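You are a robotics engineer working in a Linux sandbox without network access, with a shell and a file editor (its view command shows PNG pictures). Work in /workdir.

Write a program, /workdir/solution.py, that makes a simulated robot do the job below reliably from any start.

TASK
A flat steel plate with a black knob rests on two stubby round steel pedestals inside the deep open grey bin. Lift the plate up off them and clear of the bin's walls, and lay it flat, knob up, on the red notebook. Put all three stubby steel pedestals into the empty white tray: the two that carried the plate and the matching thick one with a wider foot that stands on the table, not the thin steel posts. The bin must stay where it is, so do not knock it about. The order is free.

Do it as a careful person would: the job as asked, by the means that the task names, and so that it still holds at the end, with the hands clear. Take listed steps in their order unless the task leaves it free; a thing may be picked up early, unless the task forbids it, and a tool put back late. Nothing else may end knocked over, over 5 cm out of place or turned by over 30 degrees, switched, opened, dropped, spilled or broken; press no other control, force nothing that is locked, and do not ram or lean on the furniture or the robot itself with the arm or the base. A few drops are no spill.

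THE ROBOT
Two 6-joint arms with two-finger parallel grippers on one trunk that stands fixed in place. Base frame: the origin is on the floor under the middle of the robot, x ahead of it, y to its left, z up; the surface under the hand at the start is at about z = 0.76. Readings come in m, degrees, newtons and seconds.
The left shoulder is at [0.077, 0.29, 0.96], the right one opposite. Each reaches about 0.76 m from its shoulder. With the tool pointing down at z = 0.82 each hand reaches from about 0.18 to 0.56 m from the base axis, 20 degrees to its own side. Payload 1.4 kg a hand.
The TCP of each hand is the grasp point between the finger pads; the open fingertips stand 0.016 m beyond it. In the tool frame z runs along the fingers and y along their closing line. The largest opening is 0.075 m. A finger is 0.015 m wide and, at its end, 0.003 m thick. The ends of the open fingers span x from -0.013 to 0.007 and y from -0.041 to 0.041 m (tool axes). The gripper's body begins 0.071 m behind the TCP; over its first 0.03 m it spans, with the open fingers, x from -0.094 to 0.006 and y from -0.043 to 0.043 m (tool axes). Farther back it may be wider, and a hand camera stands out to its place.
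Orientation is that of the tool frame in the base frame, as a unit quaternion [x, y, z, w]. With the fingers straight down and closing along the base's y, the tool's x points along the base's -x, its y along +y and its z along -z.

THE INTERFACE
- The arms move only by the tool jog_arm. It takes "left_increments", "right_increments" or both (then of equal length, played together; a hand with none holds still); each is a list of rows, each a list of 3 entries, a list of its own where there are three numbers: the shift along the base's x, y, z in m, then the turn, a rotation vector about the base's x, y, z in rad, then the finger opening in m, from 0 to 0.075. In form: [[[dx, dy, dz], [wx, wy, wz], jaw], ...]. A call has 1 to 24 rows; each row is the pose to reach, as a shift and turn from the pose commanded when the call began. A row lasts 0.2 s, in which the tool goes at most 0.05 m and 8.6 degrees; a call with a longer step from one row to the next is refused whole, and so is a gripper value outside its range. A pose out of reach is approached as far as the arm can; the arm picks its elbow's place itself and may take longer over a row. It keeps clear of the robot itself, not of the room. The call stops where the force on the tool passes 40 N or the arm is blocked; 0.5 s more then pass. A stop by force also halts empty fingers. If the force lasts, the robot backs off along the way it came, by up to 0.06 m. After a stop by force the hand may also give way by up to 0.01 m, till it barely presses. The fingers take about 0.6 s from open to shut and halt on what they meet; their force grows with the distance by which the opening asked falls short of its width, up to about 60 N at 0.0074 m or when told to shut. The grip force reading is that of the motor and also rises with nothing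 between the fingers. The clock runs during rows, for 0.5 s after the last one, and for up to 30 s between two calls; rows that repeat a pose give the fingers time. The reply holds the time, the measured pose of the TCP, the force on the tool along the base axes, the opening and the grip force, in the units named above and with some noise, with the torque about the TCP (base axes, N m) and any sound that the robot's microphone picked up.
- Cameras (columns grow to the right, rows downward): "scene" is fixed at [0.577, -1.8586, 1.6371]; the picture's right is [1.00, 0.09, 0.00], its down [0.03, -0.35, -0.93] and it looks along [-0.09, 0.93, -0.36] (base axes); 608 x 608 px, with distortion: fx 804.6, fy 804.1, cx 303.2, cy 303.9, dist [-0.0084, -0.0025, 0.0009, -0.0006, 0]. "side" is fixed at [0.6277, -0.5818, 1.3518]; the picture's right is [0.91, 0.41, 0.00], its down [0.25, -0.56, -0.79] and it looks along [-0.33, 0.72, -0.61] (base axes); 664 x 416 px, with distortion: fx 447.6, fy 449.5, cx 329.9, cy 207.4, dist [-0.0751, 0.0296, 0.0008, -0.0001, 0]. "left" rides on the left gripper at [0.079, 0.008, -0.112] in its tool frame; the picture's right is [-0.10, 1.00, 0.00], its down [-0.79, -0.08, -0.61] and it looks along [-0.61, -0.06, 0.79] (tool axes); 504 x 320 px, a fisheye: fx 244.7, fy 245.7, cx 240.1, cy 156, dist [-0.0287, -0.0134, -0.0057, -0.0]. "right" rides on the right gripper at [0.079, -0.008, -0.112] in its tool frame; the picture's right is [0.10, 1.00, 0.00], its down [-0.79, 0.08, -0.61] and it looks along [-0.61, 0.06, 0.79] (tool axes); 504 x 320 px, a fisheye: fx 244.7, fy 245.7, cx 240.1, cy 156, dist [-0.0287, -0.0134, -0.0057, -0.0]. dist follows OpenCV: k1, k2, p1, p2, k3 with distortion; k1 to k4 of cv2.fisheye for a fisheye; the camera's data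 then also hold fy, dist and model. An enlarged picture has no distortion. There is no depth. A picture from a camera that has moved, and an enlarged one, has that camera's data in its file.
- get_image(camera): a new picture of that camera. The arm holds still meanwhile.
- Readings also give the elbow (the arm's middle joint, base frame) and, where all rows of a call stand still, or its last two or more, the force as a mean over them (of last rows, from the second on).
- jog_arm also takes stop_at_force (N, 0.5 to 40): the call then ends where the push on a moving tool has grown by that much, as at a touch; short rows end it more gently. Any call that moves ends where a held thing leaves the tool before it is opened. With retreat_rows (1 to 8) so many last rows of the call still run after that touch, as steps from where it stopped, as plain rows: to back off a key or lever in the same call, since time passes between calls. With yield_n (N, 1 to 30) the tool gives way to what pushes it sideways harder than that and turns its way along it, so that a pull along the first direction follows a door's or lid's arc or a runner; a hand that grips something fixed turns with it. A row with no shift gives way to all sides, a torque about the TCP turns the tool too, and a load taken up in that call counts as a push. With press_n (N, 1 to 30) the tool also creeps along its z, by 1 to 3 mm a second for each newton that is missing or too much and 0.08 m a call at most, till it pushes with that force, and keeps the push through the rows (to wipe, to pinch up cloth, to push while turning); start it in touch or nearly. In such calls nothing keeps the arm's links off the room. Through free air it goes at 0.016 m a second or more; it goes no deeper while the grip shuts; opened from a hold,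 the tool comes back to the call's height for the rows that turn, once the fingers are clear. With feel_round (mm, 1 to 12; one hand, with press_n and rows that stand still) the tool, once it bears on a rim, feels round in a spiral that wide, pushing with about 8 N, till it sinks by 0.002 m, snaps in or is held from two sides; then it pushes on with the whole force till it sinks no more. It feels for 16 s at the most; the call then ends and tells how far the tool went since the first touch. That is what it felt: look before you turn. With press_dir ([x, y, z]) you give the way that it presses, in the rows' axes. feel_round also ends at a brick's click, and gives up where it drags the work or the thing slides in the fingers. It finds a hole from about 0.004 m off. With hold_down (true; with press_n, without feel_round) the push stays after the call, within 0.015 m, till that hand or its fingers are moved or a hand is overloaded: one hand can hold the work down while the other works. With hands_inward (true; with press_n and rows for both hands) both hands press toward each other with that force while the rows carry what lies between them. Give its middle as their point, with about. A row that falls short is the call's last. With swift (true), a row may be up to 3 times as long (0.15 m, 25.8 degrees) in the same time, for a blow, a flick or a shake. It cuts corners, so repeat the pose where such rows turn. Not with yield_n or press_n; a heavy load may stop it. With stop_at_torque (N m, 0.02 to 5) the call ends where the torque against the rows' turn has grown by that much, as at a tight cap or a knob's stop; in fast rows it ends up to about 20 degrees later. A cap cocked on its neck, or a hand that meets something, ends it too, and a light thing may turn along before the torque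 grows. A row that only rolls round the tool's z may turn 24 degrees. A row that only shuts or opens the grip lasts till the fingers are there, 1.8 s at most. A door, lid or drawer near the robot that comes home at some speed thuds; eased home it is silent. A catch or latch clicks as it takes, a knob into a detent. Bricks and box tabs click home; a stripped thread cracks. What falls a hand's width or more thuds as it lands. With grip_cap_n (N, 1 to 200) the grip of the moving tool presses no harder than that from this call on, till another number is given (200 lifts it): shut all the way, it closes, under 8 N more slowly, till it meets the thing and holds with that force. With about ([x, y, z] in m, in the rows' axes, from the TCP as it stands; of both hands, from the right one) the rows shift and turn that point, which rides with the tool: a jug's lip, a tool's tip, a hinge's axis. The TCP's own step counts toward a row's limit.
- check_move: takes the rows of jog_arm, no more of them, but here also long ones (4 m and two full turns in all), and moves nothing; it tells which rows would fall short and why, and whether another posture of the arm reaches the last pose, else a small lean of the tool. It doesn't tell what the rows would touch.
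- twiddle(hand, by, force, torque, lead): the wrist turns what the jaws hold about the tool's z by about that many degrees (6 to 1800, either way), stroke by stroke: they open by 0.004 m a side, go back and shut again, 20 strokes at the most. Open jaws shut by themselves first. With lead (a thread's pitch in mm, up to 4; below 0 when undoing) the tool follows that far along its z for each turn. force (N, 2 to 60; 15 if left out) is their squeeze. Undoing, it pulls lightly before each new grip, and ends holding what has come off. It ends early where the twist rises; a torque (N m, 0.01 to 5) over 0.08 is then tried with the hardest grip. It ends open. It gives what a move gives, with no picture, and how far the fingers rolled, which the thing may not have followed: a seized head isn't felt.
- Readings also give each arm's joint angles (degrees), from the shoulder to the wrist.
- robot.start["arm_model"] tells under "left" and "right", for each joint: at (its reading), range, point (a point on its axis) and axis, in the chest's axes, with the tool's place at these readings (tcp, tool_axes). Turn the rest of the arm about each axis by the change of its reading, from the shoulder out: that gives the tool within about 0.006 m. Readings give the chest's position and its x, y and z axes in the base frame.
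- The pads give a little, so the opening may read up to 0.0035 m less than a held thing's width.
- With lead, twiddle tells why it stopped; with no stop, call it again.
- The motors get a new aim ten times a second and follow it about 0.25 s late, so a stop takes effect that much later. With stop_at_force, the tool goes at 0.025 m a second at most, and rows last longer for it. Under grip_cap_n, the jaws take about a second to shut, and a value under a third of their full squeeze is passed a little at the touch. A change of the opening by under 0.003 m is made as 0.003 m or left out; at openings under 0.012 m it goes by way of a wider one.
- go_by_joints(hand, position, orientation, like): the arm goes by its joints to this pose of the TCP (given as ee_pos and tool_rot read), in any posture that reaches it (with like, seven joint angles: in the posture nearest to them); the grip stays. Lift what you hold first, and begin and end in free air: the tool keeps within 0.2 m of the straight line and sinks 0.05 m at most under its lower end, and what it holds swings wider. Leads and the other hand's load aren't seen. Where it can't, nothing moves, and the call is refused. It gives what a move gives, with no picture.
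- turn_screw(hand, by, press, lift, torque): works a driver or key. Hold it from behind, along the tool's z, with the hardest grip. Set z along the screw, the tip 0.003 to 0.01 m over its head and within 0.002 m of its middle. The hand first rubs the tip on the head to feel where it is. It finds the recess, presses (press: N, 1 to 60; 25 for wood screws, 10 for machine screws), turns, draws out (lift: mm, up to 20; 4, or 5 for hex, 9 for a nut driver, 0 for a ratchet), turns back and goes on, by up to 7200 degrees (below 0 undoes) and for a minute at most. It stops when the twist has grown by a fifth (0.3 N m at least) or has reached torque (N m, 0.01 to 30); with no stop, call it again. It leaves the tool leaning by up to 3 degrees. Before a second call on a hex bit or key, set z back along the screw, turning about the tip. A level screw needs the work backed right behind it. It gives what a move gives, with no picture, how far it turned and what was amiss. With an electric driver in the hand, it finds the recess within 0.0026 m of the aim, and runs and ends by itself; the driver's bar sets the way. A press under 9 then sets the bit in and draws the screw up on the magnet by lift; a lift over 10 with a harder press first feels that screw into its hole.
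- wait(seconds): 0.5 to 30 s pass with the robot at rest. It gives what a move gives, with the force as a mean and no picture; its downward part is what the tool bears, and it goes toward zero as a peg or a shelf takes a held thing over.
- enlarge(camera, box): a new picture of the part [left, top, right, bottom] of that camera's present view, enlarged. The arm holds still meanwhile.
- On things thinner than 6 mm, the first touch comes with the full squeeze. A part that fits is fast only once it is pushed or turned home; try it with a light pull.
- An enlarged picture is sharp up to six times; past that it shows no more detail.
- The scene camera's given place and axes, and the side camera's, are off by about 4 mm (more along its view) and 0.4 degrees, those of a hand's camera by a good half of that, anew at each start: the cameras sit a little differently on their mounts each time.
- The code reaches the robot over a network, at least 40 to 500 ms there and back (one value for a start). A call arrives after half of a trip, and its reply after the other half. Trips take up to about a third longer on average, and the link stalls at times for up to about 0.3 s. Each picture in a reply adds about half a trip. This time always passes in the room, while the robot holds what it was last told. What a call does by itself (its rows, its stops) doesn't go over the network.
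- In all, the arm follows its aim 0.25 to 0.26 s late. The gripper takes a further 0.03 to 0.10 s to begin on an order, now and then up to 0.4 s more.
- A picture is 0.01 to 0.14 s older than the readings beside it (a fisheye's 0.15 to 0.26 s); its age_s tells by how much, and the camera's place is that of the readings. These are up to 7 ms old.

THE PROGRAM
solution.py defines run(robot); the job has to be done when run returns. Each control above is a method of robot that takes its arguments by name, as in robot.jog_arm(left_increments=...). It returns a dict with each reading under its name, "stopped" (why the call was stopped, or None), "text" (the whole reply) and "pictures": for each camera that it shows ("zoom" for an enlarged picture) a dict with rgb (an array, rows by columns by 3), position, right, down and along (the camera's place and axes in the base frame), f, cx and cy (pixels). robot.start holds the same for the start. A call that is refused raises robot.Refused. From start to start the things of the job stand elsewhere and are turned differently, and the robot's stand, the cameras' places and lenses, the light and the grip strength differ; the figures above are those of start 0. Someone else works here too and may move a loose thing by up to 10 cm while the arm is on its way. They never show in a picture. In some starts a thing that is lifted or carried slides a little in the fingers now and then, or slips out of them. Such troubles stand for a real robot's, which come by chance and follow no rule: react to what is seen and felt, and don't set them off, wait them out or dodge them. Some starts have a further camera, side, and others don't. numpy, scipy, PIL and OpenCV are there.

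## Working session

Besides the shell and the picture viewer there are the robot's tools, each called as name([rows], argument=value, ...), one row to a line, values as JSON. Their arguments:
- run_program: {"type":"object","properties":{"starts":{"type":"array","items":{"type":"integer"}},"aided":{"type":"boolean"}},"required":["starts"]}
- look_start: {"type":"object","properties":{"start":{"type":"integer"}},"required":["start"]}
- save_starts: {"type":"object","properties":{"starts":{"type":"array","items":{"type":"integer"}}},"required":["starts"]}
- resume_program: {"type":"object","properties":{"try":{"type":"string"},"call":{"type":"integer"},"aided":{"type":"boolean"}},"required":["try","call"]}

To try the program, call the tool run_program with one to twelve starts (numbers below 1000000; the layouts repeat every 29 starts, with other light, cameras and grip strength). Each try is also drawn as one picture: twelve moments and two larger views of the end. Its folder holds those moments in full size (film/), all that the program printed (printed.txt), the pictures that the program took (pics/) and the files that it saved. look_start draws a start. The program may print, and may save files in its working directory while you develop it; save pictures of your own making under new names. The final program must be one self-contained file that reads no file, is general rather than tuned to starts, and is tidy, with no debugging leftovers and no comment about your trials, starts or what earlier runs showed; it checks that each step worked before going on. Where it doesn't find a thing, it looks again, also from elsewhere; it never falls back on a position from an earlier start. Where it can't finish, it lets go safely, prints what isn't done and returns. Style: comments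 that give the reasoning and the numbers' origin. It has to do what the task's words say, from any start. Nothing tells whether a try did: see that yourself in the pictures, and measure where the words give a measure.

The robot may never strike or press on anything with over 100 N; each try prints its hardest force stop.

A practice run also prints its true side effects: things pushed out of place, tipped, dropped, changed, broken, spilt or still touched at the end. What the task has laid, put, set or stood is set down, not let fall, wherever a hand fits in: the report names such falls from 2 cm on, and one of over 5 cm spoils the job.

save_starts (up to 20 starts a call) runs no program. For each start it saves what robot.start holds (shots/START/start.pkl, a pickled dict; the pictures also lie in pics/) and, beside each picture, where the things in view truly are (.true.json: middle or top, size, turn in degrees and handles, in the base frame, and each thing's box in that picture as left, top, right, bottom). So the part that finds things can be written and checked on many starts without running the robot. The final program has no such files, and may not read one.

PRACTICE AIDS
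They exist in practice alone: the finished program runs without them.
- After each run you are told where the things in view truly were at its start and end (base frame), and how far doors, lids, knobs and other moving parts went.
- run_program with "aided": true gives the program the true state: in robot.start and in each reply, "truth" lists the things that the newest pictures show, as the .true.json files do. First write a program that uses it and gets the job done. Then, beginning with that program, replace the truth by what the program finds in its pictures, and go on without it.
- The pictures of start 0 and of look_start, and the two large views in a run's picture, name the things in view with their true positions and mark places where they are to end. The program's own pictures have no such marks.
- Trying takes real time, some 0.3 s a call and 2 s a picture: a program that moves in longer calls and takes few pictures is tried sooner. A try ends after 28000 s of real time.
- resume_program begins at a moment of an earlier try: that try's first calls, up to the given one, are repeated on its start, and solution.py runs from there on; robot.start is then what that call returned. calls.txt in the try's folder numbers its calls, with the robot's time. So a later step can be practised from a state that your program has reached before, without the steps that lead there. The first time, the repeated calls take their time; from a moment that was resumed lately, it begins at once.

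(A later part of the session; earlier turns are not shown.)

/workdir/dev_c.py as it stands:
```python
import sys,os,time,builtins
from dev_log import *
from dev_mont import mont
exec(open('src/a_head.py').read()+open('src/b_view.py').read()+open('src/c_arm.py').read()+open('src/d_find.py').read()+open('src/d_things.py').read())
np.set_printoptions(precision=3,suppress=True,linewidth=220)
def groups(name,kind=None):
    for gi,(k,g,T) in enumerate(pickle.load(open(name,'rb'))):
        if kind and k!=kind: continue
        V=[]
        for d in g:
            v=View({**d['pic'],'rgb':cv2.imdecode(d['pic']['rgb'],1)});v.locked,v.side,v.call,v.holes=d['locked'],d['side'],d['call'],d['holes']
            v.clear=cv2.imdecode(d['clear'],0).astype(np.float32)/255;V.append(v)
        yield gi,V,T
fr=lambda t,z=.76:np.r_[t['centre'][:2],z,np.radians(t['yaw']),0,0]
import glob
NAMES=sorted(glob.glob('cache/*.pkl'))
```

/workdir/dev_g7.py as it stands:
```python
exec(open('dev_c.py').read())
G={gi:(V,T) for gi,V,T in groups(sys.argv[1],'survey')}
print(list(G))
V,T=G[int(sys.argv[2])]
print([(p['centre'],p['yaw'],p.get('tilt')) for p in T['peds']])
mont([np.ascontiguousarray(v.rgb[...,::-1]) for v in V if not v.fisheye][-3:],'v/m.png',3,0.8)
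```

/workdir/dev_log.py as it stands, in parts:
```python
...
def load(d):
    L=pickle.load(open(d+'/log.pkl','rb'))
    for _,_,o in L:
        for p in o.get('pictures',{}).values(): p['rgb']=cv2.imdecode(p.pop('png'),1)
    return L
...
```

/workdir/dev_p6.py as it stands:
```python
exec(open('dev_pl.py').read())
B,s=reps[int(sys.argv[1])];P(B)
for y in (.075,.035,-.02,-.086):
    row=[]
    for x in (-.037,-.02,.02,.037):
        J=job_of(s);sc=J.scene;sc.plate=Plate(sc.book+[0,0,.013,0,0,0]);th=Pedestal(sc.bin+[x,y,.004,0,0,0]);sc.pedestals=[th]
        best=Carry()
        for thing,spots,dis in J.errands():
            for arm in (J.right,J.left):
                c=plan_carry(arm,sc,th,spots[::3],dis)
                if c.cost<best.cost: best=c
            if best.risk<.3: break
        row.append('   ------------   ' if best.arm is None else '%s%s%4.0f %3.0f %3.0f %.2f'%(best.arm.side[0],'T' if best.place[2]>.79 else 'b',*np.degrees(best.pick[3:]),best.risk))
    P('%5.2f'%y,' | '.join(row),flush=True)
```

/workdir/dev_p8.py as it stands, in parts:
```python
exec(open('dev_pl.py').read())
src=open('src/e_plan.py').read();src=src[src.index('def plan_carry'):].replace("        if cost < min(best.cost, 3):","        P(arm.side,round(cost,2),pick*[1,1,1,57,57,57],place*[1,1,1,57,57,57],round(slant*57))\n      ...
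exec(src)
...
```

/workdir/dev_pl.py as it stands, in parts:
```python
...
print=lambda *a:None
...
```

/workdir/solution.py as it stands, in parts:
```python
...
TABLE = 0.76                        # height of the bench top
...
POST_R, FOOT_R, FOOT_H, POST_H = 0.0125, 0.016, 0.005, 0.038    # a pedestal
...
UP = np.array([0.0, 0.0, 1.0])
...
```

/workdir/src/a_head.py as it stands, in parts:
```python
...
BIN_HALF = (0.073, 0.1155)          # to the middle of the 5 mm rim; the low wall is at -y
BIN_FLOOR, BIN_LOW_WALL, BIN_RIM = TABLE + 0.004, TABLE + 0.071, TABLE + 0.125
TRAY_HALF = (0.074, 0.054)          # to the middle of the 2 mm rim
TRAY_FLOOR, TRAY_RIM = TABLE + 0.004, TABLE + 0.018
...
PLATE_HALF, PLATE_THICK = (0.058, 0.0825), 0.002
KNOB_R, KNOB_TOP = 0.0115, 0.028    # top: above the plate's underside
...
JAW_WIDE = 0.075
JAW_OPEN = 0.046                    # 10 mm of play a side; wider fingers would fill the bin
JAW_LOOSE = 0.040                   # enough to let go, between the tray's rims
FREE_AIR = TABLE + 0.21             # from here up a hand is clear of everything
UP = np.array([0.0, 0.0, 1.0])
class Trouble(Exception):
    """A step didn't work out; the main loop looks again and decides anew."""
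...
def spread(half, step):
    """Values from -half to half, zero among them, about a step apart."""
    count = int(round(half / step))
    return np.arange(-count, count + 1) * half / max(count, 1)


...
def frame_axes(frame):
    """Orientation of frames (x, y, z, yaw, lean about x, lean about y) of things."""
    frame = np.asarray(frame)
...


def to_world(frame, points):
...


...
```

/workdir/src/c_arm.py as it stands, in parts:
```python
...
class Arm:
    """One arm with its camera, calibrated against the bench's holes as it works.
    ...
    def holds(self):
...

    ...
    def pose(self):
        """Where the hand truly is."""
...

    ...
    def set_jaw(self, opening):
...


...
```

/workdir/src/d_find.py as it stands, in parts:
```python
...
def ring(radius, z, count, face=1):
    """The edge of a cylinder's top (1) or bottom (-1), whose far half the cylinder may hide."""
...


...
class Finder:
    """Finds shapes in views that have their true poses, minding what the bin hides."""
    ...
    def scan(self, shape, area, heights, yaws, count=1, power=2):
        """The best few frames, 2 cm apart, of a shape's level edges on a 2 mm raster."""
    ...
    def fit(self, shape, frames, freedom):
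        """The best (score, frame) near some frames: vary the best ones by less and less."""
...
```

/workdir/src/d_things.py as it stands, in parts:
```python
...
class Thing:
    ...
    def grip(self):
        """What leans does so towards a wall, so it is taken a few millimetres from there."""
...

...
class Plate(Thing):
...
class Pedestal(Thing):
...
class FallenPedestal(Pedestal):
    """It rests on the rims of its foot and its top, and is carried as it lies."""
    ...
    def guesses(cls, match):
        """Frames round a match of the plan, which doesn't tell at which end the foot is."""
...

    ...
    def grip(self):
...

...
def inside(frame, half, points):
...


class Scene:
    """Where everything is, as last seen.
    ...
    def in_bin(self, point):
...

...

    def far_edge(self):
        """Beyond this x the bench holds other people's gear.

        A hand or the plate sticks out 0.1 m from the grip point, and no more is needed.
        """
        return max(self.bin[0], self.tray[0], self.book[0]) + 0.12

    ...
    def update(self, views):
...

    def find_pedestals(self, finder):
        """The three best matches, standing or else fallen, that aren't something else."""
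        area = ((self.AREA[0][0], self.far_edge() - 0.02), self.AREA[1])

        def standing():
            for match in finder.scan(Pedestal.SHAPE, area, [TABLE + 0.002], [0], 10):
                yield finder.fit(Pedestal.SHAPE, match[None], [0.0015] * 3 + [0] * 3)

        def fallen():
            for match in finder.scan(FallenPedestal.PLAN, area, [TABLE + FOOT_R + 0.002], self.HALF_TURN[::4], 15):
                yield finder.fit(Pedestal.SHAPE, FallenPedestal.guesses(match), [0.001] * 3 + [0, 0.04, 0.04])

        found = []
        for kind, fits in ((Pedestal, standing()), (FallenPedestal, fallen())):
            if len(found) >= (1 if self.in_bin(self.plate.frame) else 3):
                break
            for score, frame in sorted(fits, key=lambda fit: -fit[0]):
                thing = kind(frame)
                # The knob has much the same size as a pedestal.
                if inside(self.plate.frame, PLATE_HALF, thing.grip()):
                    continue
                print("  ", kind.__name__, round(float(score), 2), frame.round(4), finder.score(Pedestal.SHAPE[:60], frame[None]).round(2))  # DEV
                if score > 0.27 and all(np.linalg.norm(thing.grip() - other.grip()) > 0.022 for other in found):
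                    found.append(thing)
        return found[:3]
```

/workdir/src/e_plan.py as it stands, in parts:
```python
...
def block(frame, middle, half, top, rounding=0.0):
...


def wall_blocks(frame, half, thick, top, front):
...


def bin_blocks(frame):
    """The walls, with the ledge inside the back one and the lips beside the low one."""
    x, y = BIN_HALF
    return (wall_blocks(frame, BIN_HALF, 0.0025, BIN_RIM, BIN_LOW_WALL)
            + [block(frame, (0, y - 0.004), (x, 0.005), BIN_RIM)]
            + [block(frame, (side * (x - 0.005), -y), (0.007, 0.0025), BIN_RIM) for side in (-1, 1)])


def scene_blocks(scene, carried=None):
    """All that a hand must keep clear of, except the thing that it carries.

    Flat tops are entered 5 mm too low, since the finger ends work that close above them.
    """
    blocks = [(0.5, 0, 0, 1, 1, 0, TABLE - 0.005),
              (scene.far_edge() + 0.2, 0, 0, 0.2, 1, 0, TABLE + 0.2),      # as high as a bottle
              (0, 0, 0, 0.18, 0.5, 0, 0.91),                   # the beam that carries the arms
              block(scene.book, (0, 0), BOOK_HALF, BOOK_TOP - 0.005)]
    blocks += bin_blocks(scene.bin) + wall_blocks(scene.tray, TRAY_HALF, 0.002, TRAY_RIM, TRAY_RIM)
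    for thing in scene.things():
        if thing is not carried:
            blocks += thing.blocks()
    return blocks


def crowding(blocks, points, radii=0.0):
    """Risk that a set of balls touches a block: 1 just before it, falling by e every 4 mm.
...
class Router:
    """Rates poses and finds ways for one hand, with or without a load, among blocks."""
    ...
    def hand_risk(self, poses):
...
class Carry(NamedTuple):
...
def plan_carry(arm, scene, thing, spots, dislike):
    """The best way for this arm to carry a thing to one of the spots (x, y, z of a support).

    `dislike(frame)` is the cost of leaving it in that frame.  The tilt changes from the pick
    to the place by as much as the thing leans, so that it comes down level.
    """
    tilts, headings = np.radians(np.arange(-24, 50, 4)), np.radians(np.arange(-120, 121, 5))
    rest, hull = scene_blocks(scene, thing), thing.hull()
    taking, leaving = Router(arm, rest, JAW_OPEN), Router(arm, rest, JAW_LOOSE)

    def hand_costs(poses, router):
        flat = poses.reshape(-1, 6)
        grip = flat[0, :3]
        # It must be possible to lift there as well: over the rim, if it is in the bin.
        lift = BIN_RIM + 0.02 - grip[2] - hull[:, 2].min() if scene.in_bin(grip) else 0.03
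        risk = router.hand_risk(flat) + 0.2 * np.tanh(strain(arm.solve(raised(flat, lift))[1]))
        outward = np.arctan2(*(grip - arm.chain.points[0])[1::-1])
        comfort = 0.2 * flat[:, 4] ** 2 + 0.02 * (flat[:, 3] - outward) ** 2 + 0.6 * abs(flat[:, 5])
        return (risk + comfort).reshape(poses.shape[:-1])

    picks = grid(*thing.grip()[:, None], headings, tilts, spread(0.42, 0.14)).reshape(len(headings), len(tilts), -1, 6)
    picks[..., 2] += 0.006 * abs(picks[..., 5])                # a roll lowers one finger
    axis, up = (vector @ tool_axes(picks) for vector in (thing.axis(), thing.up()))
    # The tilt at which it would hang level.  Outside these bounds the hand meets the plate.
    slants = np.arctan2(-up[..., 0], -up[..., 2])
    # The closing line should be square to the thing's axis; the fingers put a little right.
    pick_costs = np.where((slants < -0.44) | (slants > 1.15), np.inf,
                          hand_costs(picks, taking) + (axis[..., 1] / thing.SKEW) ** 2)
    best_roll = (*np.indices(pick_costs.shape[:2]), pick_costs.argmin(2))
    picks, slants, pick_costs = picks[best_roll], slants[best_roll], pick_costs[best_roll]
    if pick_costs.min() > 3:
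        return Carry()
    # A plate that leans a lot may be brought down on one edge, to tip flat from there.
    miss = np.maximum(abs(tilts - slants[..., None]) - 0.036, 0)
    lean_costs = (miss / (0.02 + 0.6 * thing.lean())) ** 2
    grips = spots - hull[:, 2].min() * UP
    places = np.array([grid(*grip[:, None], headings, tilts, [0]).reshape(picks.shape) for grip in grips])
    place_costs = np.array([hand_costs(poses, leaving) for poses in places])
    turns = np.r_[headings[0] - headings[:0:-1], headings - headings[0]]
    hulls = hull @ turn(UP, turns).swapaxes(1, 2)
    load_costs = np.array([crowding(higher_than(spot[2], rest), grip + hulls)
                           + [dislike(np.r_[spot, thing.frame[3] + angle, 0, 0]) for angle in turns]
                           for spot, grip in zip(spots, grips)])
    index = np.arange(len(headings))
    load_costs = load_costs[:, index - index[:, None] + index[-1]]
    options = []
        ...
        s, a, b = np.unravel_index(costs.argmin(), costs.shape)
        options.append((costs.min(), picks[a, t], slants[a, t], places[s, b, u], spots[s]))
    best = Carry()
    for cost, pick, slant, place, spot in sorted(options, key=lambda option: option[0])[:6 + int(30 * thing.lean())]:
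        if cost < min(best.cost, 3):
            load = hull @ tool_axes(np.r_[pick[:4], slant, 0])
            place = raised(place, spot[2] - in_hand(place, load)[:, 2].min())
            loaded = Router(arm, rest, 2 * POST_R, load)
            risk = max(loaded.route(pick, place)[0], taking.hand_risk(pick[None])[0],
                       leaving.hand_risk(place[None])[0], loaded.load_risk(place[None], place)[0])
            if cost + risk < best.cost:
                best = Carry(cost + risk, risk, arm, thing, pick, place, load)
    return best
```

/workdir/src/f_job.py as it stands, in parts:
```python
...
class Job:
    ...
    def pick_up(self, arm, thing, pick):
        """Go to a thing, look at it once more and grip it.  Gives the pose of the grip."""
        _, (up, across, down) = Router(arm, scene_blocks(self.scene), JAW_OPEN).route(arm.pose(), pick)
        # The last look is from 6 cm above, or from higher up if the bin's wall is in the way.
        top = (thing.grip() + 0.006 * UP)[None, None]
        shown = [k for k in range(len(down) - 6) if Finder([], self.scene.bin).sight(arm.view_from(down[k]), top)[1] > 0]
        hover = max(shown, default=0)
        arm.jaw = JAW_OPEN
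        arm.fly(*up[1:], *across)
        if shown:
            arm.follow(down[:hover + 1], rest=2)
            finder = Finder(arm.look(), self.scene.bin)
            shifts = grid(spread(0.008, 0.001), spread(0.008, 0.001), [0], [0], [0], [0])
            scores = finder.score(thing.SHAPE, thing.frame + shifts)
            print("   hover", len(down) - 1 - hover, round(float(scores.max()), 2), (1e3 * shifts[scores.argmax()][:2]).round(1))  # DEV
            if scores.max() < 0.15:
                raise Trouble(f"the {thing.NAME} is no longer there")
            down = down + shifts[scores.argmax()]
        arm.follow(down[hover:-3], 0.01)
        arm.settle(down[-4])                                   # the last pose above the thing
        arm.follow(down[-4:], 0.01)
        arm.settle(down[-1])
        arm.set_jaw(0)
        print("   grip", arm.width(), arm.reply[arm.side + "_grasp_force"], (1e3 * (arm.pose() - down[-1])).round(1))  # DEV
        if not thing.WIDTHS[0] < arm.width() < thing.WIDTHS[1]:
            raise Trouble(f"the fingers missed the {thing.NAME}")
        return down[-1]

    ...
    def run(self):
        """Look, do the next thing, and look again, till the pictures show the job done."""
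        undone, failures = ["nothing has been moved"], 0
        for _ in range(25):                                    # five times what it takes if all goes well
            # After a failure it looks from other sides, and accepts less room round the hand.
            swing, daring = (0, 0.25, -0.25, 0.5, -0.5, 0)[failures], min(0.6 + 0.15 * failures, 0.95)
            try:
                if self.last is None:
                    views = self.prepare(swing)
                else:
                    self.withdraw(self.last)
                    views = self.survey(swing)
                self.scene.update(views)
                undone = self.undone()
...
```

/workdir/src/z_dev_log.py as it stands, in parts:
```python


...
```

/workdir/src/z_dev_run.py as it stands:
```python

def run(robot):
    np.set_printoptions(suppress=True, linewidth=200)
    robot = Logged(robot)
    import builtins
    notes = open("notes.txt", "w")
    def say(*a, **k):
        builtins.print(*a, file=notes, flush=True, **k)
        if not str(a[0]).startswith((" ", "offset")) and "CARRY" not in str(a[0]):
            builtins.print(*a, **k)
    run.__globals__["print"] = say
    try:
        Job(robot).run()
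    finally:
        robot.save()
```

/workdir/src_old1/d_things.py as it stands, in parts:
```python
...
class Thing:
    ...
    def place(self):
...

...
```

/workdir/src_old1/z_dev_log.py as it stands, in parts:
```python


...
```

```bash
cd /workdir; export OMP_NUM_THREADS=1 OPENBLAS_NUM_THREADS=1; python3 - <<'E'
s=open('src/d_things.py').read()
a=s.index("                # The knob has much");b=s.index("        return found[:3]")
s=s[:a]+'''                # The knob has much the same size, and the corners of bin and tray are round.
                if (inside(self.plate.frame, PLATE_HALF, thing.grip())
                        or crowding(self.walls(), to_world(frame, [(0, 0, 0.01), (0, 0, 0.028)]), 0.004) > 2):
                    continue
                print("  ", kind.__name__, round(float(score), 2), frame.round(4))  # DEV
                if score > 0.27 and all(np.linalg.norm(thing.grip() - other.grip()) > 0.026 for other in found):
                    found.append(thing)
'''+s[b:]
s=s.replace('''    def far_edge(self):''','''    def walls(self):
        """The bin, with the ledge inside its back and the lips beside its low wall; the tray."""
        x, y = BIN_HALF
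        return [*wall_blocks(self.bin, BIN_HALF, 0.0025, BIN_RIM, BIN_LOW_WALL),
                block(self.bin, (0, y - 0.004), (x, 0.005), BIN_RIM),
                *(block(self.bin, (side * (x - 0.005), -y), (0.007, 0.0025), BIN_RIM) for side in (-1, 1)),
                *wall_blocks(self.tray, TRAY_HALF, 0.002, TRAY_RIM, TRAY_RIM)]

    def far_edge(self):''')
open('src/d_things.py','w').write(s)
s=open('src/e_plan.py').read()
a=s.index("def bin_blocks");b=s.index("def scene_blocks")
s=s[:a]+s[b:]
s=s.replace('''BOOK_TOP - 0.005)]
    blocks += bin_blocks(scene.bin) + wall_blocks(scene.tray, TRAY_HALF, 0.002, TRAY_RIM, TRAY_RIM)
''','''BOOK_TOP - 0.005),
              *scene.walls()]
''')
s=s.replace("taking, leaving = Router(arm, rest, JAW_OPEN), Router(arm, rest, JAW_LOOSE)","empty = Router(arm, rest, JAW_OPEN)")
s=s.replace("def hand_costs(poses, router):","def hand_costs(poses):").replace("risk = router.hand_risk(flat)","risk = empty.hand_risk(flat)").replace("hand_costs(picks, taking)","hand_costs(picks)").replace("hand_costs(poses, leaving)","hand_costs(poses)")
s=s.replace('''taking.hand_risk(pick[None])[0],
                       leaving.hand_risk(place[None])[0], loaded''','''*empty.hand_risk(np.array([pick, place])),
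                       loaded''')
s=s.replace("spread(0.42, 0.14)","spread(0.45, 0.09)")
open('src/e_plan.py','w').write(s)
s=open('src/a_head.py').read()
s=s.replace('''JAW_OPEN = 0.046                    # 10 mm of play a side; wider fingers would fill the bin
JAW_LOOSE = 0.040                   # enough to let go, between the tray's rims
''','''JAW_OPEN = 0.041                    # 8 mm of play a side; wider fingers would fill the bin
''')
open('src/a_head.py','w').write(s)
s=open('src/f_job.py').read()
s=s.replace("JAW_LOOSE","JAW_OPEN").replace("scores.max() < 0.15","scores.max() < 0.2")
open('src/f_job.py','w').write(s)
E
grep -n "bin_blocks\|JAW_LOOSE" src/*.py dev_*.py | head; sed -i "s#+open('src/d_things.py').read())#+open('src/d_things.py').read()+open('src/e_plan.py').read())#" dev_c.py
python3 dev_p6.py 6 > v/o6.txt & python3 dev_p6.py 2 > v/o0.txt; wait; cat v/o0.txt v/o6.txt
```

```text
(0.45, -0.1)
 0.07 rb   0   4  21 0.38 | rT  90  48   5 0.20 | lT -90   4  10 0.08 | lT -90   8  21 0.34
 0.04 lT   0   4  -5 0.09 | lT   0  20  -5 0.10 | rT  90  28  -5 0.13 | rT  85  28 -15 0.40
-0.02 lT   0   8 -15 0.09 | rT  90  28   5 0.08 | rT  85  32  -5 0.06 | rT  80  32 -15 0.17
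-0.09 rb  90   0  15 0.31 | lT -90  48  -5 0.18 | lT -80  48   5 0.14 | lT -80  48  15 0.30
(0.55, -0.2)
 0.07 rb   0   4  21 0.38 | rT  90  48   0 0.28 | rT  90  48  -5 0.20 | rb -90   4  21 0.23
 0.04 rb   0   8   0 0.07 | rT   0  20   0 0.09 | rT  90  28 -10 0.09 | rT  85  28 -15 0.40
-0.02 rb   0   8   0 0.07 | rT   0  20   0 0.09 | rT  85  28 -10 0.04 | rT  80  32 -15 0.17
-0.09 rb   5   4 -15 1.11 | rb  90   4   5 0.14 | rT -85  40  10 0.12 | rT -80  44  15 0.31
```

```bash
cd /workdir; export OMP_NUM_THREADS=1 OPENBLAS_NUM_THREADS=1; sed -i 's/min(0.6 + 0.15 \* failures, 0.95)/min(0.6 + 0.3 * failures, 1.5)/' src/f_job.py; cat > dev_g6.py <<'E'
exec(open('dev_c.py').read())
for n in (sys.argv[1:] or NAMES):
    S=Scene();row=[]
    for gi,V,T in groups(n,'survey'):
        V=[v for v in V if v.locked];log=[]
        if len(V)<8 or len(V)>13: continue
        print=lambda *a:log.append(a)
        try: S.update(V)
        except Trouble as e: row.append('%d TROUBLE %s'%(gi,e));continue
        print=builtins.print
        e=lambda f,t:1e3*np.linalg.norm(f[:2]-t['centre'][:2])
        big=max(e(S.bin,T['parts bin']),e(S.tray,T['drying tray']),e(S.book,T['notebook']),e(to_world(S.plate.frame,[[0,0,.014]])[0],T['bath lid']) if 'bath lid' in T else 0)
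        sc=[a[2] for a in log if len(a)>2 and 'Pedestal' in str(a[1])]
        pe=[min(e(to_world(p.frame,[[0,0,.019]])[0],q) for q in T['peds']) for p in S.pedestals]
        row.append('%d:%.0f %d/%d e%.0f %s'%(gi,big,len(pe),len(T['peds']),max(pe,default=0),'.'.join('%02d'%(100*x) for x in sorted(sc)[::-1][max(len(pe)-1,0):len(pe)+1])))
    builtins.print(n[6:-4],' | '.join(row),flush=True)
E
python3 dev_g6.py cache/008* cache/009* > v/o1.txt & python3 dev_g6.py cache/01* > v/o2.txt; wait; cat v/o1.txt v/o2.txt
```

```text
Still running in the background as job /tmp/bash_jobs.1000/c414676e9654 (pid 4752).
```

```bash
cd /workdir; cat > src/z_dev_drop.py <<'E'

def inject():
    """practice only: let go of the load on the way, to exercise the recovery"""
    play, deliver = Arm.play, Job.deliver
    st = dict(n=0, left=-1, rng=None)
    def deliver2(self, arm, router, start, place):
        if st["rng"] is None:
            st["rng"] = np.random.default_rng(int(self.robot.start["pictures"]["left"]["rgb"].sum()))
        plate = len(router.load) > 100
        st["left"] = -1
        if st["n"] < DROPS and st["rng"].random() < (P_PLATE if plate else P_PED):
            st["left"] = int(st["rng"].integers(1, 11 if self.scene.in_bin(start) else 6))
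        try:
            return deliver(self, arm, router, start, place)
        finally:
            st["left"] = -1
    def play2(self, *a, **k):
        play(self, *a, **k)
        st["left"] -= 1
        if st["left"] == 0 and self.holds():
            st["n"] += 1
            print("INJECTED drop at", self.pose().round(3))
            self.set_jaw(0.036); self.set_jaw(0)
            raise Trouble("dropped on purpose")
    Arm.play, Job.deliver = play2, deliver2
DROPS, P_PLATE, P_PED = 2, 0.35, 0.5
inject()
E
cat build.sh
```

```text
#!/bin/sh
cd /workdir; cat src/a_*.py src/b_*.py src/c_*.py src/d_find.py src/d_things.py src/e_*.py src/f_*.py src/z_dev_log.py src/z_dev_run.py > solution.py; python3 -c "import ast;ast.parse(open('solution.py').read())"; wc -l solution.py
```

```bash
cat /tmp/bash_jobs.1000/c414676e9654/stdout /tmp/bash_jobs.1000/c414676e9654/stderr
```

```text
008_start3 0:3 1/1 e1 43.13
009_start0 0:3 1/1 e0 46.16
009_start1 0:3 1/1 e0 46.15
009_start4 0:4 1/1 e0 49.19
009_start5 0:3 1/1 e0 43.11
009_start6 0:3 1/1 e0 42.20
009_start7 0:3 1/1 e0 45.17
009_start8 0:3 1/1 e0 45.16
010_start0 0:4 1/1 e1 46.21 | 2:1 3/3 e0 41.19 | 4:1 3/3 e1 40.18 | 6:1 3/3 e1 40.18 | 8:1 3/3 e1 39.22 | 10:1 3/3 e1 38.18
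010_start3 0:3 1/1 e0 41.10 | 2:3 3/3 e1 39.21 | 4:3 3/3 e1 38.22 | 6:3 3/3 e1 39.22 | 8:2 3/3 e1 37.17 | 9:2 3/3 e1 39.17 | 11:3 3/3 e1 39.21
011_start10 0:2 1/2 e2 45.15 | 2:2 3/3 e1 42.17 | 4:2 3/3 e1 44.22 | 6:3 3/3 e1 36.23 | 8:3 3/3 e1 33.20
011_start4 0:4 1/1 e1 45.20 | 2:5 3/3 e1 42.23 | 4:5 3/3 e1 42.23 | 6:5 3/3 e1 45.18 | 8:5 3/3 e1 45.18 | 10:5 3/3 e0 43.19 | 12:5 3/3 e1 35.19
011_start5 0:5 1/1 e1 46.13 | 2:5 3/3 e1 40.18 | 4:5 3/3 e1 40.19 | 6:6 3/3 e1 40.15 | 8:5 3/3 e1 40.18 | 10:5 3/3 e1 36.20
011_start7 0:4 1/1 e1 47.14 | 2:4 3/3 e1 47.19 | 4:4 3/3 e1 47.17 | 6:4 3/3 e1 46.17 | 8:4 3/3 e1 41.28 | 10:4 3/3 e1 36.25 | 11:4 3/3 e1 38.27 | 13:4 3/3 e1 36.22 | 15:4 3/3 e2 33.19 | 16:4 3/3 e1 36.27 | 17:5 3/3 e2 31.21 | 18:5 3/3 e1 30.28 | 19:5 3/3 e1 33.22 | 21:4 3/3 e2 33.30
011_start8 0:4 1/1 e1 49.21 | 2:2 3/3 e1 43.19 | 4:2 3/3 e1 42.15 | 6:2 3/3 e1 43.10 | 8:2 3/3 e1 48.13 | 10:2 3/3 e1 37.13 | 11:2 3/3 e1 39.36 | 12:2 3/3 e1 38.17 | 13:4 3/3 e1 37.20 | 14:3 3/3 e1 41.18 | 16:2 3/3 e1 37.14
011_start9 0:2 2/1 e218 31.27 | 2:2 3/3 e1 43.16 | 4:2 3/3 e1 43.23 | 6:2 3/3 e1 44.25 | 8:2 3/3 e4 44.17 | 10:2 3/3 e1 40.25
```

```bash
cd /workdir; export OMP_NUM_THREADS=1 OPENBLAS_NUM_THREADS=1; python3 - <<'E'
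s=open('src/d_things.py').read()
a=s.index("    def find_pedestals")
s=s[:a]+'''    def find_pedestals(self, finder):
        """The three best matches; fallen ones are sought only if the standing ones leave doubt."""
        area = ((self.AREA[0][0], self.far_edge() - 0.02), self.AREA[1])

        def best_three(fits):
            found = []
            for score, thing in sorted(fits, key=lambda fit: -fit[0]):
                # The knob has much the same size, and the corners of bin and tray are round.
                mistaken = (inside(self.plate.frame, PLATE_HALF, thing.grip())
                            or crowding(self.walls(), to_world(thing.frame, [0.01 * UP, 0.028 * UP]), 0.004) > 2
                            or any(np.linalg.norm(thing.grip() - other.grip()) < 0.026 for _, other in found))
                if not mistaken: print("  ", type(thing).__name__, round(float(score), 2), thing.frame.round(4))  # DEV
                if score > 0.27 and not mistaken:
                    found.append((score, thing))
            return found[:3]

        fits = []
        for match in finder.scan(Pedestal.SHAPE, area, [TABLE + 0.002], [0], 10):
            score, frame = finder.fit(Pedestal.SHAPE, match[None], [0.0015] * 3 + [0] * 3)
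            fits.append((score, Pedestal(frame)))
        if sum(score > 0.35 for score, _ in best_three(fits)) < (1 if self.in_bin(self.plate.frame) else 3):
            for match in finder.scan(FallenPedestal.PLAN, area, [TABLE + FOOT_R + 0.002], self.HALF_TURN[::4], 15):
                score, frame = finder.fit(Pedestal.SHAPE, FallenPedestal.guesses(match), [0.001] * 3 + [0, 0.04, 0.04])
                fits.append((score, FallenPedestal(frame)))
        return [thing for _, thing in best_three(fits)]
'''
open('src/d_things.py','w').write(s)
E
cat > build.sh <<'E'
#!/bin/sh
cd /workdir; cat src/a_*.py src/b_*.py src/c_*.py src/d_find.py src/d_things.py src/e_*.py src/f_*.py src/z_dev_log.py $1 src/z_dev_run.py > solution.py; python3 -c "import ast;ast.parse(open('solution.py').read())"; wc -l solution.py
E
./build.sh src/z_dev_drop.py; python3 dev_g6.py cache/011_start10.pkl & python3 dev_p3.py 11 13 14; wait
```

```text
1455 solution.py
11 rpl t24>24 h90>0 0.17/0.03 | lpl t20>20 h-10>-50 0.19/0.05 | rpe t20>20 h90>20 0.14/0.03 | rpe t12>12 h90>0 0.27/0.08 | lpe t32>32 h-50>0 0.36/0.08 27s
13 rpl t20>20 h90>0 0.16/0.03 | lpl t20>20 h-15>80 0.20/0.05 | rpe t20>20 h90>20 0.13/0.03 | rpe t12>12 h85>5 0.26/0.08 | lpe t36>36 h-35>5 0.42/0.08 32s
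011_start10 0:2 1/2 e2 45.45 | 2:2 3/3 e1 44.44 | 4:2 3/3 e1 49.49 | 6:3 3/3 e1 46.46 | 8:3 3/3 e1 37.37
14 lpl t32>32 h-30>90 0.66/0.07 | rpe t28>28 h90>35 0.28/0.05 | rpe t40>40 h90>20 0.44/0.06 | lpe t28>28 h-30>40 0.35/0.08 23s
```

run_program(starts=[11,13,14,15,16,17], aided=true)

```text
start 11: the program ran to its end; ended at 672 s after 428 calls; force stops 0; side effects: none; picture: runs/013_start11/film.png
truly, at the start (base frame, m): bath lid middle [0.5, -0.205, 0.816], turned -90.0 degrees; notebook middle [0.504, 0.279, 0.766], turned -128.0 degrees; drying tray top [0.51, 0.0, 0.761], turned 0.0 degrees; tall pedestal middle [0.384, -0.035, 0.779], turned 87.0 degrees; drying tray middle [0.51, 0.0, 0.769], turned 0.0 degrees; parts bin middle [0.5, -0.2, 0.822], turned 0.0 degrees; lid middle [0.685, 0.185, 0.943], turned -90.0 degrees; lid middle [0.67, 0.01, 0.81], turned -90.0 degrees; deionised water bottle middle [0.685, 0.185, 0.854], turned -90.0 degrees; lab beaker middle [0.685, 0.09, 0.807], turned -90.0 degrees; crystal jar middle [0.67, 0.01, 0.786], turned -90.0 degrees; thumbscrew middle [0.658, -0.067, 0.775], turned -90.0 degrees; thumbscrew middle [0.658, -0.113, 0.775], turned -90.0 degrees; screw tray middle [0.67, -0.1, 0.771], turned -90.0 degrees; upper mirror knob middle [0.667, -0.432, 0.862], turned to 0.0 degrees (shut 0.0, open 120.0); thumbscrew middle [0.682, -0.09, 0.775], turned -90.0 degrees
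truly, at the end (base frame, m): bath lid middle [0.505, 0.275, 0.787], turned 141.0 degrees; notebook middle [0.504, 0.279, 0.766], turned -128.0 degrees; tall pedestal middle [0.469, 0.004, 0.783], turned -169.0 degrees; drying tray top [0.51, 0.0, 0.761], turned 0.0 degrees; tall pedestal middle [0.512, 0.004, 0.783], turned -159.0 degrees; tall pedestal middle [0.558, -0.004, 0.783], turned 131.0 degrees; parts bin middle [0.5, -0.2, 0.822], turned 0.0 degrees; upper mirror knob middle [0.667, -0.432, 0.862], turned to 0.0 degrees (shut 0.0, open 120.0)
truly, parts that move: upper mirror knob turns from 0 (shut) to 120 (open) degrees: 0 at the start, 0 to 0 on the way, 0 at the end; lower mirror knob turns from 0 (shut) to 120 (open) degrees: 0 at the start, 0 to 0 on the way, 0 at the end; waveplate lever turns from 0 (shut) to 46 (open) degrees: -0 at the start, -0 to -0 on the way, -0 at the end
INJECTED drop at [ 0.505 -0.193  0.83   1.568  0.415  0.034]
Putting it back, as dropped on purpose
INJECTED drop at [ 0.512 -0.194  0.866  1.572  0.414  0.046]
85s Trouble: dropped on purpose.
Done: the plate lies on the notebook and three pedestals are in the tray.

start 13: the program ran to its end; ended at 651 s after 393 calls; force stops 0; side effects: none; picture: runs/013_start13/film.png
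truly, at the start (base frame, m): bath lid middle [0.5, -0.205, 0.816], turned -90.0 degrees; notebook middle [0.441, 0.305, 0.766], turned -176.0 degrees; drying tray top [0.501, 0.002, 0.761], turned -177.0 degrees; tall pedestal middle [0.382, -0.056, 0.779], turned 9.0 degrees; drying tray middle [0.501, 0.002, 0.769], turned -177.0 degrees; lid middle [0.685, 0.185, 0.943], turned -90.0 degrees; parts bin middle [0.5, -0.2, 0.822], turned 0.0 degrees; deionised water bottle middle [0.685, 0.185, 0.854], turned -90.0 degrees; lid middle [0.67, 0.01, 0.81], turned -90.0 degrees; lab beaker middle [0.685, 0.09, 0.807], turned -90.0 degrees; crystal jar middle [0.67, 0.01, 0.786], turned -90.0 degrees; thumbscrew middle [0.658, -0.067, 0.775], turned -90.0 degrees; thumbscrew middle [0.658, -0.113, 0.775], turned -90.0 degrees
truly, at the end (base frame, m): bath lid middle [0.444, 0.307, 0.787], turned 95.0 degrees; notebook middle [0.441, 0.305, 0.766], turned -176.0 degrees; tall pedestal middle [0.504, 0.003, 0.783], turned -160.0 degrees; drying tray top [0.502, 0.001, 0.761], turned -177.0 degrees; tall pedestal middle [0.457, -0.01, 0.783], turned 3.0 degrees; tall pedestal middle [0.55, 0.005, 0.783], turned 44.0 degrees; parts bin middle [0.5, -0.2, 0.822], turned 0.0 degrees; upper mirror knob middle [0.667, -0.432, 0.862], turned to 0.0 degrees (shut 0.0, open 120.0)
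truly, parts that move: upper mirror knob turns from 0 (shut) to 120 (open) degrees: 0 at the start, 0 to 0 on the way, 0 at the end; lower mirror knob turns from 0 (shut) to 120 (open) degrees: 0 at the start, 0 to 0 on the way, 0 at the end
INJECTED drop at [ 0.515 -0.009  0.939  0.     0.568  0.003]
96s Trouble: dropped on purpose.
INJECTED drop at [ 0.52  -0.008  0.81   1.482 -0.135  0.02 ]
Putting it back, as dropped on purpose
330s Trouble: the fingers missed the pedestal.
Done: the plate lies on the notebook and three pedestals are in the tray.

start 14: the program ran to its end; ended at 636 s after 376 calls; force stops 0; side effects: none; picture: runs/013_start14/film.png
truly, at the start (base frame, m): bath lid middle [0.5, -0.105, 0.816], turned -90.0 degrees; notebook middle [0.465, 0.345, 0.766], turned 120.0 degrees; drying tray top [0.516, 0.124, 0.761], turned 33.0 degrees; tall pedestal middle [0.385, 0.149, 0.779], turned 130.0 degrees; drying tray middle [0.516, 0.124, 0.769], turned 33.0 degrees; lid middle [0.685, 0.285, 0.943], turned -90.0 degrees; deionised water bottle middle [0.685, 0.285, 0.854], turned -90.0 degrees; lid middle [0.67, 0.11, 0.81], turned -90.0 degrees; parts bin middle [0.5, -0.1, 0.822], turned 0.0 degrees; lab beaker middle [0.685, 0.19, 0.807], turned -90.0 degrees; crystal jar middle [0.67, 0.11, 0.786], turned -90.0 degrees; doubling crystal middle [0.67, 0.11, 0.769], turned -70.0 degrees; thumbscrew middle [0.658, 0.033, 0.775], turned -90.0 degrees; upper mirror knob middle [0.667, -0.332, 0.862], turned to 0.0 degrees (shut 0.0, open 120.0); cured mirror middle [0.633, -0.5, 0.768], turned -98.0 degrees; thumbscrew middle [0.658, -0.013, 0.775], turned -90.0 degrees
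truly, at the end (base frame, m): bath lid middle [0.466, 0.349, 0.787], turned -154.0 degrees; notebook middle [0.465, 0.345, 0.766], turned 120.0 degrees; tall pedestal middle [0.514, 0.124, 0.783], turned -153.0 degrees; drying tray top [0.516, 0.124, 0.761], turned 33.0 degrees; tall pedestal middle [0.484, 0.104, 0.783], turned -151.0 degrees; tall pedestal middle [0.549, 0.156, 0.783], turned -175.0 degrees
truly, parts that move: upper mirror knob turns from 0 (shut) to 120 (open) degrees: 0 at the start, 0 to 0 on the way, 0 at the end; lower mirror knob turns from 0 (shut) to 120 (open) degrees: 0 at the start, 0 to 0 on the way, 0 at the end
179s Trouble: the right arm stopped in row 2 (right hand): the held thing left the tool; the commanded pose is now the measured one.
INJECTED drop at [ 0.509 -0.114  0.966  1.475  0.57  -0.008]
260s Trouble: dropped on purpose.
INJECTED drop at [ 0.508 -0.117  0.911  1.572  0.555  0.004]
333s Trouble: dropped on purpose.
Done: the plate lies on the notebook and three pedestals are in the tray.

start 15: the program ran to its end; ended at 365 s after 135 calls; force stops 0; side effects: bath lid was dropped, not set down; picture: runs/013_start15/film.png
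truly, at the start (base frame, m): bath lid middle [0.45, -0.205, 0.816], turned -90.0 degrees; notebook middle [0.436, 0.226, 0.766], turned 78.0 degrees; drying tray top [0.46, 0.0, 0.761], turned 0.0 degrees; tall pedestal middle [0.344, 0.049, 0.779], turned 132.0 degrees; parts bin middle [0.45, -0.2, 0.822], turned 0.0 degrees; drying tray middle [0.46, 0.0, 0.769], turned 0.0 degrees; long optical post middle [0.61, -0.22, 0.803], turned -90.0 degrees; lid middle [0.635, 0.185, 0.943], turned -90.0 degrees; short optical post middle [0.61, -0.26, 0.791], turned -90.0 degrees; post rack middle [0.61, -0.28, 0.773], turned -90.0 degrees; deionised water bottle middle [0.635, 0.185, 0.854], turned -90.0 degrees; lid middle [0.62, 0.01, 0.81], turned -90.0 degrees; thumbscrew middle [0.608, -0.113, 0.775], turned -90.0 degrees; lab beaker middle [0.635, 0.09, 0.807], turned -90.0 degrees; crystal jar middle [0.62, 0.01, 0.786], turned -90.0 degrees; thumbscrew middle [0.632, -0.136, 0.775], turned -90.0 degrees
truly, at the end (base frame, m): bath lid middle [0.468, -0.178, 0.811], turned -90.0 degrees; notebook middle [0.436, 0.226, 0.766], turned 78.0 degrees; tall pedestal middle [0.45, -0.25, 0.783], turned -90.0 degrees; drying tray top [0.46, 0.0, 0.761], turned 0.0 degrees; tall pedestal middle [0.45, -0.2, 0.783], turned -90.0 degrees; tall pedestal middle [0.344, 0.049, 0.779], turned 132.0 degrees; parts bin middle [0.45, -0.2, 0.822], turned 0.0 degrees; upper mirror knob middle [0.617, -0.432, 0.862], turned to 0.0 degrees (shut 0.0, open 120.0); cured mirror middle [0.583, -0.6, 0.768], turned -98.0 degrees; lower mirror knob middle [0.641, -0.408, 0.828], turned to 0.0 degrees (shut 0.0, open 120.0)
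truly, parts that move: upper mirror knob turns from 0 (shut) to 120 (open) degrees: 0 at the start, 0 to 0 on the way, 0 at the end; lower mirror knob turns from 0 (shut) to 120 (open) degrees: 0 at the start, 0 to 0 on the way, 0 at the end
INJECTED drop at [ 0.463 -0.193  0.965  1.567  0.283 -0.008]
92s Trouble: dropped on purpose.
125s Trouble: the plate isn't in sight.
184s Trouble: the plate isn't in sight.
246s Trouble: the plate isn't in sight.
305s Trouble: the plate isn't in sight.
365s Trouble: the plate isn't in sight.
Not done, as last seen: the plate is not on the notebook; 3 of the pedestals are not in the tray.

start 16: the program ran to its end; ended at 1142 s after 633 calls; force stops 0; side effects: none; picture: runs/013_start16/film.png
truly, at the start (base frame, m): bath lid middle [0.55, -0.155, 0.816], turned -90.0 degrees; notebook middle [0.537, 0.318, 0.766], turned 38.0 degrees; drying tray top [0.497, 0.092, 0.761], turned -174.0 degrees; tall pedestal middle [0.424, -0.022, 0.779], turned -89.0 degrees; drying tray middle [0.497, 0.092, 0.769], turned -174.0 degrees; parts bin middle [0.55, -0.15, 0.822], turned 0.0 degrees
truly, at the end (base frame, m): bath lid middle [0.547, 0.32, 0.787], turned -54.0 degrees; notebook middle [0.537, 0.318, 0.766], turned 38.0 degrees; tall pedestal middle [0.536, 0.115, 0.778], turned -70.0 degrees; drying tray top [0.497, 0.092, 0.761], turned -174.0 degrees; tall pedestal middle [0.505, 0.085, 0.783], turned -122.0 degrees; tall pedestal middle [0.464, 0.084, 0.783], turned -69.0 degrees
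truly, parts that move: upper mirror knob turns from 0 (shut) to 120 (open) degrees: 0 at the start, 0 to 0 on the way, 0 at the end; lower mirror knob turns from 0 (shut) to 120 (open) degrees: 0 at the start, 0 to 0 on the way, 0 at the end
371s Trouble: the right arm stopped in row 2 (right hand): the held thing left the tool; the commanded pose is now the measured one.
INJECTED drop at [ 0.409 -0.008  0.822 -1.832  0.134  0.076]
456s Trouble: dropped on purpose.
677s Trouble: there is no safe way to go on.
INJECTED drop at [ 0.567 -0.213  0.841  1.825 -0.133 -0.258]
772s Trouble: dropped on purpose.
983s Trouble: the left arm stopped in row 1 (left hand): the held thing left the tool; the commanded pose is now the measured one.
Done: the plate lies on the notebook and three pedestals are in the tray.

start 17: the program ran to its end; ended at 767 s after 468 calls; force stops 0; side effects: none; picture: runs/013_start17/film.png
truly, at the start (base frame, m): bath lid middle [0.55, -0.205, 0.816], turned -90.0 degrees; notebook middle [0.524, 0.226, 0.766], turned 179.0 degrees; drying tray top [0.56, 0.0, 0.761], turned 0.0 degrees; tall pedestal middle [0.413, 0.094, 0.779], turned -3.0 degrees; drying tray middle [0.56, 0.0, 0.769], turned 0.0 degrees; parts bin middle [0.55, -0.2, 0.822], turned 0.0 degrees; lid middle [0.735, 0.185, 0.943], turned -90.0 degrees; lid middle [0.72, 0.01, 0.81], turned -90.0 degrees; crystal jar middle [0.72, 0.01, 0.786], turned -90.0 degrees; lab beaker middle [0.735, 0.09, 0.807], turned -90.0 degrees; deionised water bottle middle [0.735, 0.185, 0.854], turned -90.0 degrees; doubling crystal middle [0.72, 0.01, 0.769], turned -70.0 degrees
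truly, at the end (base frame, m): bath lid middle [0.527, 0.223, 0.787], turned -93.0 degrees; notebook middle [0.524, 0.226, 0.766], turned 179.0 degrees; tall pedestal middle [0.569, 0.006, 0.783], turned -146.0 degrees; drying tray top [0.56, 0.0, 0.761], turned 0.0 degrees; tall pedestal middle [0.604, 0.003, 0.783], turned 157.0 degrees; tall pedestal middle [0.52, 0.004, 0.783], turned -40.0 degrees; parts bin middle [0.55, -0.2, 0.822], turned 0.0 degrees
truly, parts that move: upper mirror knob turns from 0 (shut) to 120 (open) degrees: 0 at the start, 0 to 0 on the way, 0 at the end; lower mirror knob turns from 0 (shut) to 120 (open) degrees: 0 at the start, 0 to 0 on the way, 0 at the end
INJECTED drop at [ 0.537 -0.188  0.905  1.484  0.628 -0.003]
82s Trouble: dropped on purpose.
321s Trouble: the fingers missed the pedestal.
INJECTED drop at [ 0.399  0.106  0.825  0.784  0.407 -0.001]
497s Trouble: dropped on purpose.
628s Trouble: there is no safe way to go on.
Done: the plate lies on the notebook and three pedestals are in the tray.
```

```bash
cd /workdir; export OMP_NUM_THREADS=1 OPENBLAS_NUM_THREADS=1; python3 dev_cache.py runs/013_start15 runs/013_start11 runs/013_start13 & python3 dev_cache.py runs/013_start14 runs/013_start16 runs/013_start17; wait; python3 dev_g7.py cache/013_start15.pkl 2; python3 -c "
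import pickle;print(pickle.load(open('cache/013_start15.pkl','rb'))[2][2]['bath lid'])"; grep -E "plate 0|plate -0|  bin" runs/013_start15/notes.txt | sed 's/  */ /g' | head -14
```

```text
runs/013_start15 [0.013 0.013] [('s', 13), ('h', 1), ('s', 11), ('s', 11), ('s', 11), ('s', 11), ('s', 11)]
runs/013_start14 [ 0.013 -0.013] [('s', 13), ('h', 1), ('s', 11), ('h', 1), ('s', 11), ('h', 1), ('s', 11), ('h', 1), ('s', 11), ('h', 1), ('s', 11), ('h', 1), ('s', 11), ('h', 1), ('s', 11)]
runs/013_start11 [0.013 0.013] [('s', 13), ('h', 1), ('s', 11), ('h', 1), ('s', 15), ('h', 1), ('s', 11), ('h', 1), ('s', 11), ('h', 1), ('s', 11), ('h', 1), ('s', 11), ('h', 1), ('s', 11)]
runs/013_start16 [-0.013  0.013] [('s', 13), ('h', 1), ('s', 11), ('h', 1), ('s', 11), ('h', 1), ('s', 11), ('h', 1), ('s', 11), ('h', 1), ('s', 15), ('h', 1), ('s', 11), ('h', 1), ('s', 11), ('s', 11), ('h', 1), ('s', 11), ('h', 1), ('s', 15), ('h', 1), ('s', 15), ('h', 1), ('s', 11)]
runs/013_start13 [ 0.013 -0.013] [('s', 13), ('h', 1), ('s', 11), ('h', 1), ('s', 11), ('h', 1), ('s', 11), ('h', 1), ('s', 11), ('h', 1), ('s', 11), ('h', 1), ('s', 11), ('h', 1), ('s', 11)]
runs/013_start17 [-0.013  0.013] [('s', 13), ('h', 1), ('s', 11), ('h', 1), ('s', 11), ('h', 1), ('s', 11), ('h', 1), ('s', 11), ('h', 1), ('s', 11), ('h', 1), ('s', 15), ('h', 1), ('s', 11), ('s', 11), ('h', 1), ('s', 11)]
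[0, 2, 3, 4, 5, 6]
[([0.344, 0.049, 0.779], 132.0, 0), ([0.45, -0.25, 0.783], -90.0, 0)]
{'name': 'bath lid', 'centre': [0.468, -0.178, 0.811], 'size': [0.165, 0.116, 0.028], 'yaw': -90.0, 'tilt': 21, 'foot_top_z': [0.764, 0.859]}
 bin 0.57 [ 0.4618 -0.1868 0.76 -0.0005]
 plate 0.62 0.56 [ 0.4624 -0.1917 0.8017 0.0006 0.0022 -0.0028]
 bin 0.55 [ 0.4614 -0.1882 0.76 -0.0038]
 plate 0.16 0.02 [ 0.4657 -0.2173 0.8087 -0.0173 0.0576 0.0617]
 plate 0.28 0.15 [ 0.6198 -0.1148 0.7865 -0.049 -0.0574 0.1064]
 plate 0.29 0.01 [ 0.4803 0.0123 0.7484 1.5671 -0.0288 0.0644]
 plate 0.23 0.14 [ 0.473 -0.1729 0.7908 -0.0064 -0.2732 0.109 ]
 bin 0.52 [ 0.4618 -0.1881 0.76 -0.0052]
 plate 0.2 0.11 [ 0.4698 -0.1777 0.8017 0.0028 0.0078 0.0032]
 plate 0.29 0.02 [0.4775 0.0097 0.763 1.5921 0.0352 0.192 ]
 plate 0.31 0.03 [0.4789 0.0078 0.7496 1.5629 0.0791 0.0818]
 plate 0.29 0.18 [ 0.5621 -0.1339 0.8629 1.9878 -0.0842 0.7422]
 bin 0.51 [ 0.4607 -0.1881 0.76 -0.0084]
 plate 0.2 0.05 [ 0.4726 -0.2212 0.805 -0.0094 -0.2215 0.1203]
```

View /workdir/v/m.png

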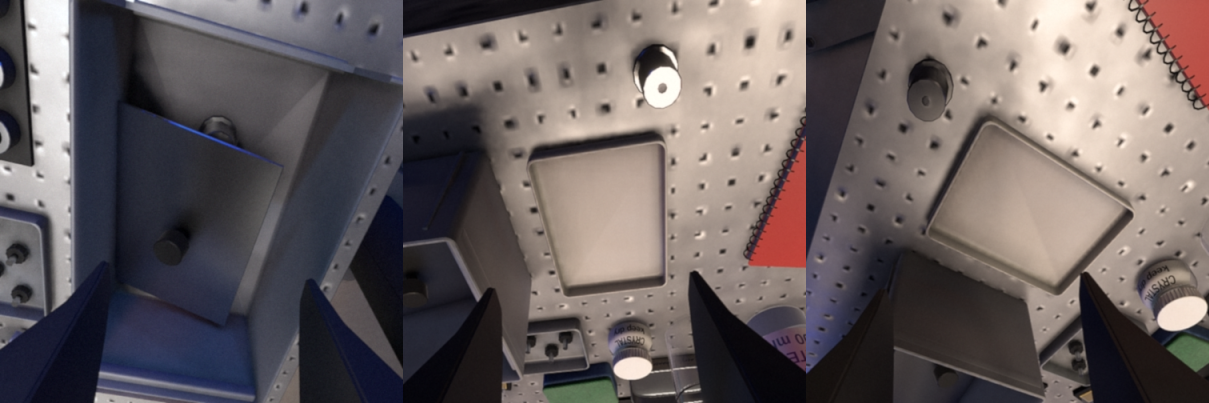

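```bash
cd /workdir; export OMP_NUM_THREADS=1 OPENBLAS_NUM_THREADS=1; cat > dev_g13.py <<'E'
exec(open('dev_c.py').read())
def true_plate(F,t):
    a=np.radians(t['tilt']);G=np.array([[0,0,0,np.radians(t['yaw']+90)+dy,a*np.cos(b),a*np.sin(b)] for b in np.arange(0,6.28,.05) for dy in (-.1,-.05,0,.05,.1)])
    G[:,:3]=t['centre']-.014*frame_axes(G)[:,:,2]
    s,f=F.fit(Plate.SHAPE,G,[.001]*3+[.02]*3);return s,f
if __name__=='__main__':
 for n in sys.argv[1:]:
  for gi,V,T in groups(n,'survey'):
    t=T.get('bath lid')
    if not t or t.get('tilt',0)<3: continue
    V=[v for v in V if v.locked];F=Finder(V,fr(T['parts bin']))
    s,f=true_plate(F,t);kn=to_world(f,[[0,0,.022]])[0]
    area=np.add.outer(T['parts bin']['centre'][:2],(-.12,.12));ranks=[]
    for dz in(-.006,0,.006):
        C=F.scan(ring(KNOB_R+.001,0,40),area,[kn[2]+dz],[0],12,power=1);d=np.linalg.norm(C[:,:2]-kn[:2],axis=1);ranks.append((int(d.argmin()),int(1e3*d.min())))
    print(n[6:-4],gi,t['centre'],t['tilt'],'score %.2f knob %.2f'%(s,F.score(Plate.KNOB,f[None])[0]),f,ranks)
E
python3 dev_g13.py cache/013* cache/011*  cache/010*
```

```text
013_start11 2 [0.472, -0.204, 0.808] 34 score 0.48 knob 0.50 [ 0.479 -0.203  0.797 -0.007 -0.002 -0.621] [(0, 3), (1, 0), (1, 3)]
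013_start15 2 [0.468, -0.178, 0.811] 21 score 0.37 knob 0.34 [ 0.463 -0.182  0.799 -0.035 -0.206  0.282] [(2, 9), (9, 1), (3, 96)]
013_start15 3 [0.468, -0.178, 0.811] 21 score 0.37 knob 0.33 [ 0.464 -0.181  0.799 -0.026 -0.209  0.284] [(2, 12), (3, 15), (9, 62)]
013_start15 4 [0.468, -0.178, 0.811] 21 score 0.41 knob 0.39 [ 0.462 -0.182  0.799 -0.023 -0.207  0.298] [(1, 12), (5, 3), (5, 13)]
013_start15 5 [0.468, -0.178, 0.811] 21 score 0.37 knob 0.31 [ 0.464 -0.181  0.798 -0.033 -0.211  0.277] [(0, 6), (8, 17), (11, 21)]
013_start15 6 [0.468, -0.178, 0.811] 21 score 0.37 knob 0.32 [ 0.463 -0.182  0.799 -0.031 -0.205  0.284] [(3, 12), (0, 89), (4, 85)]
```

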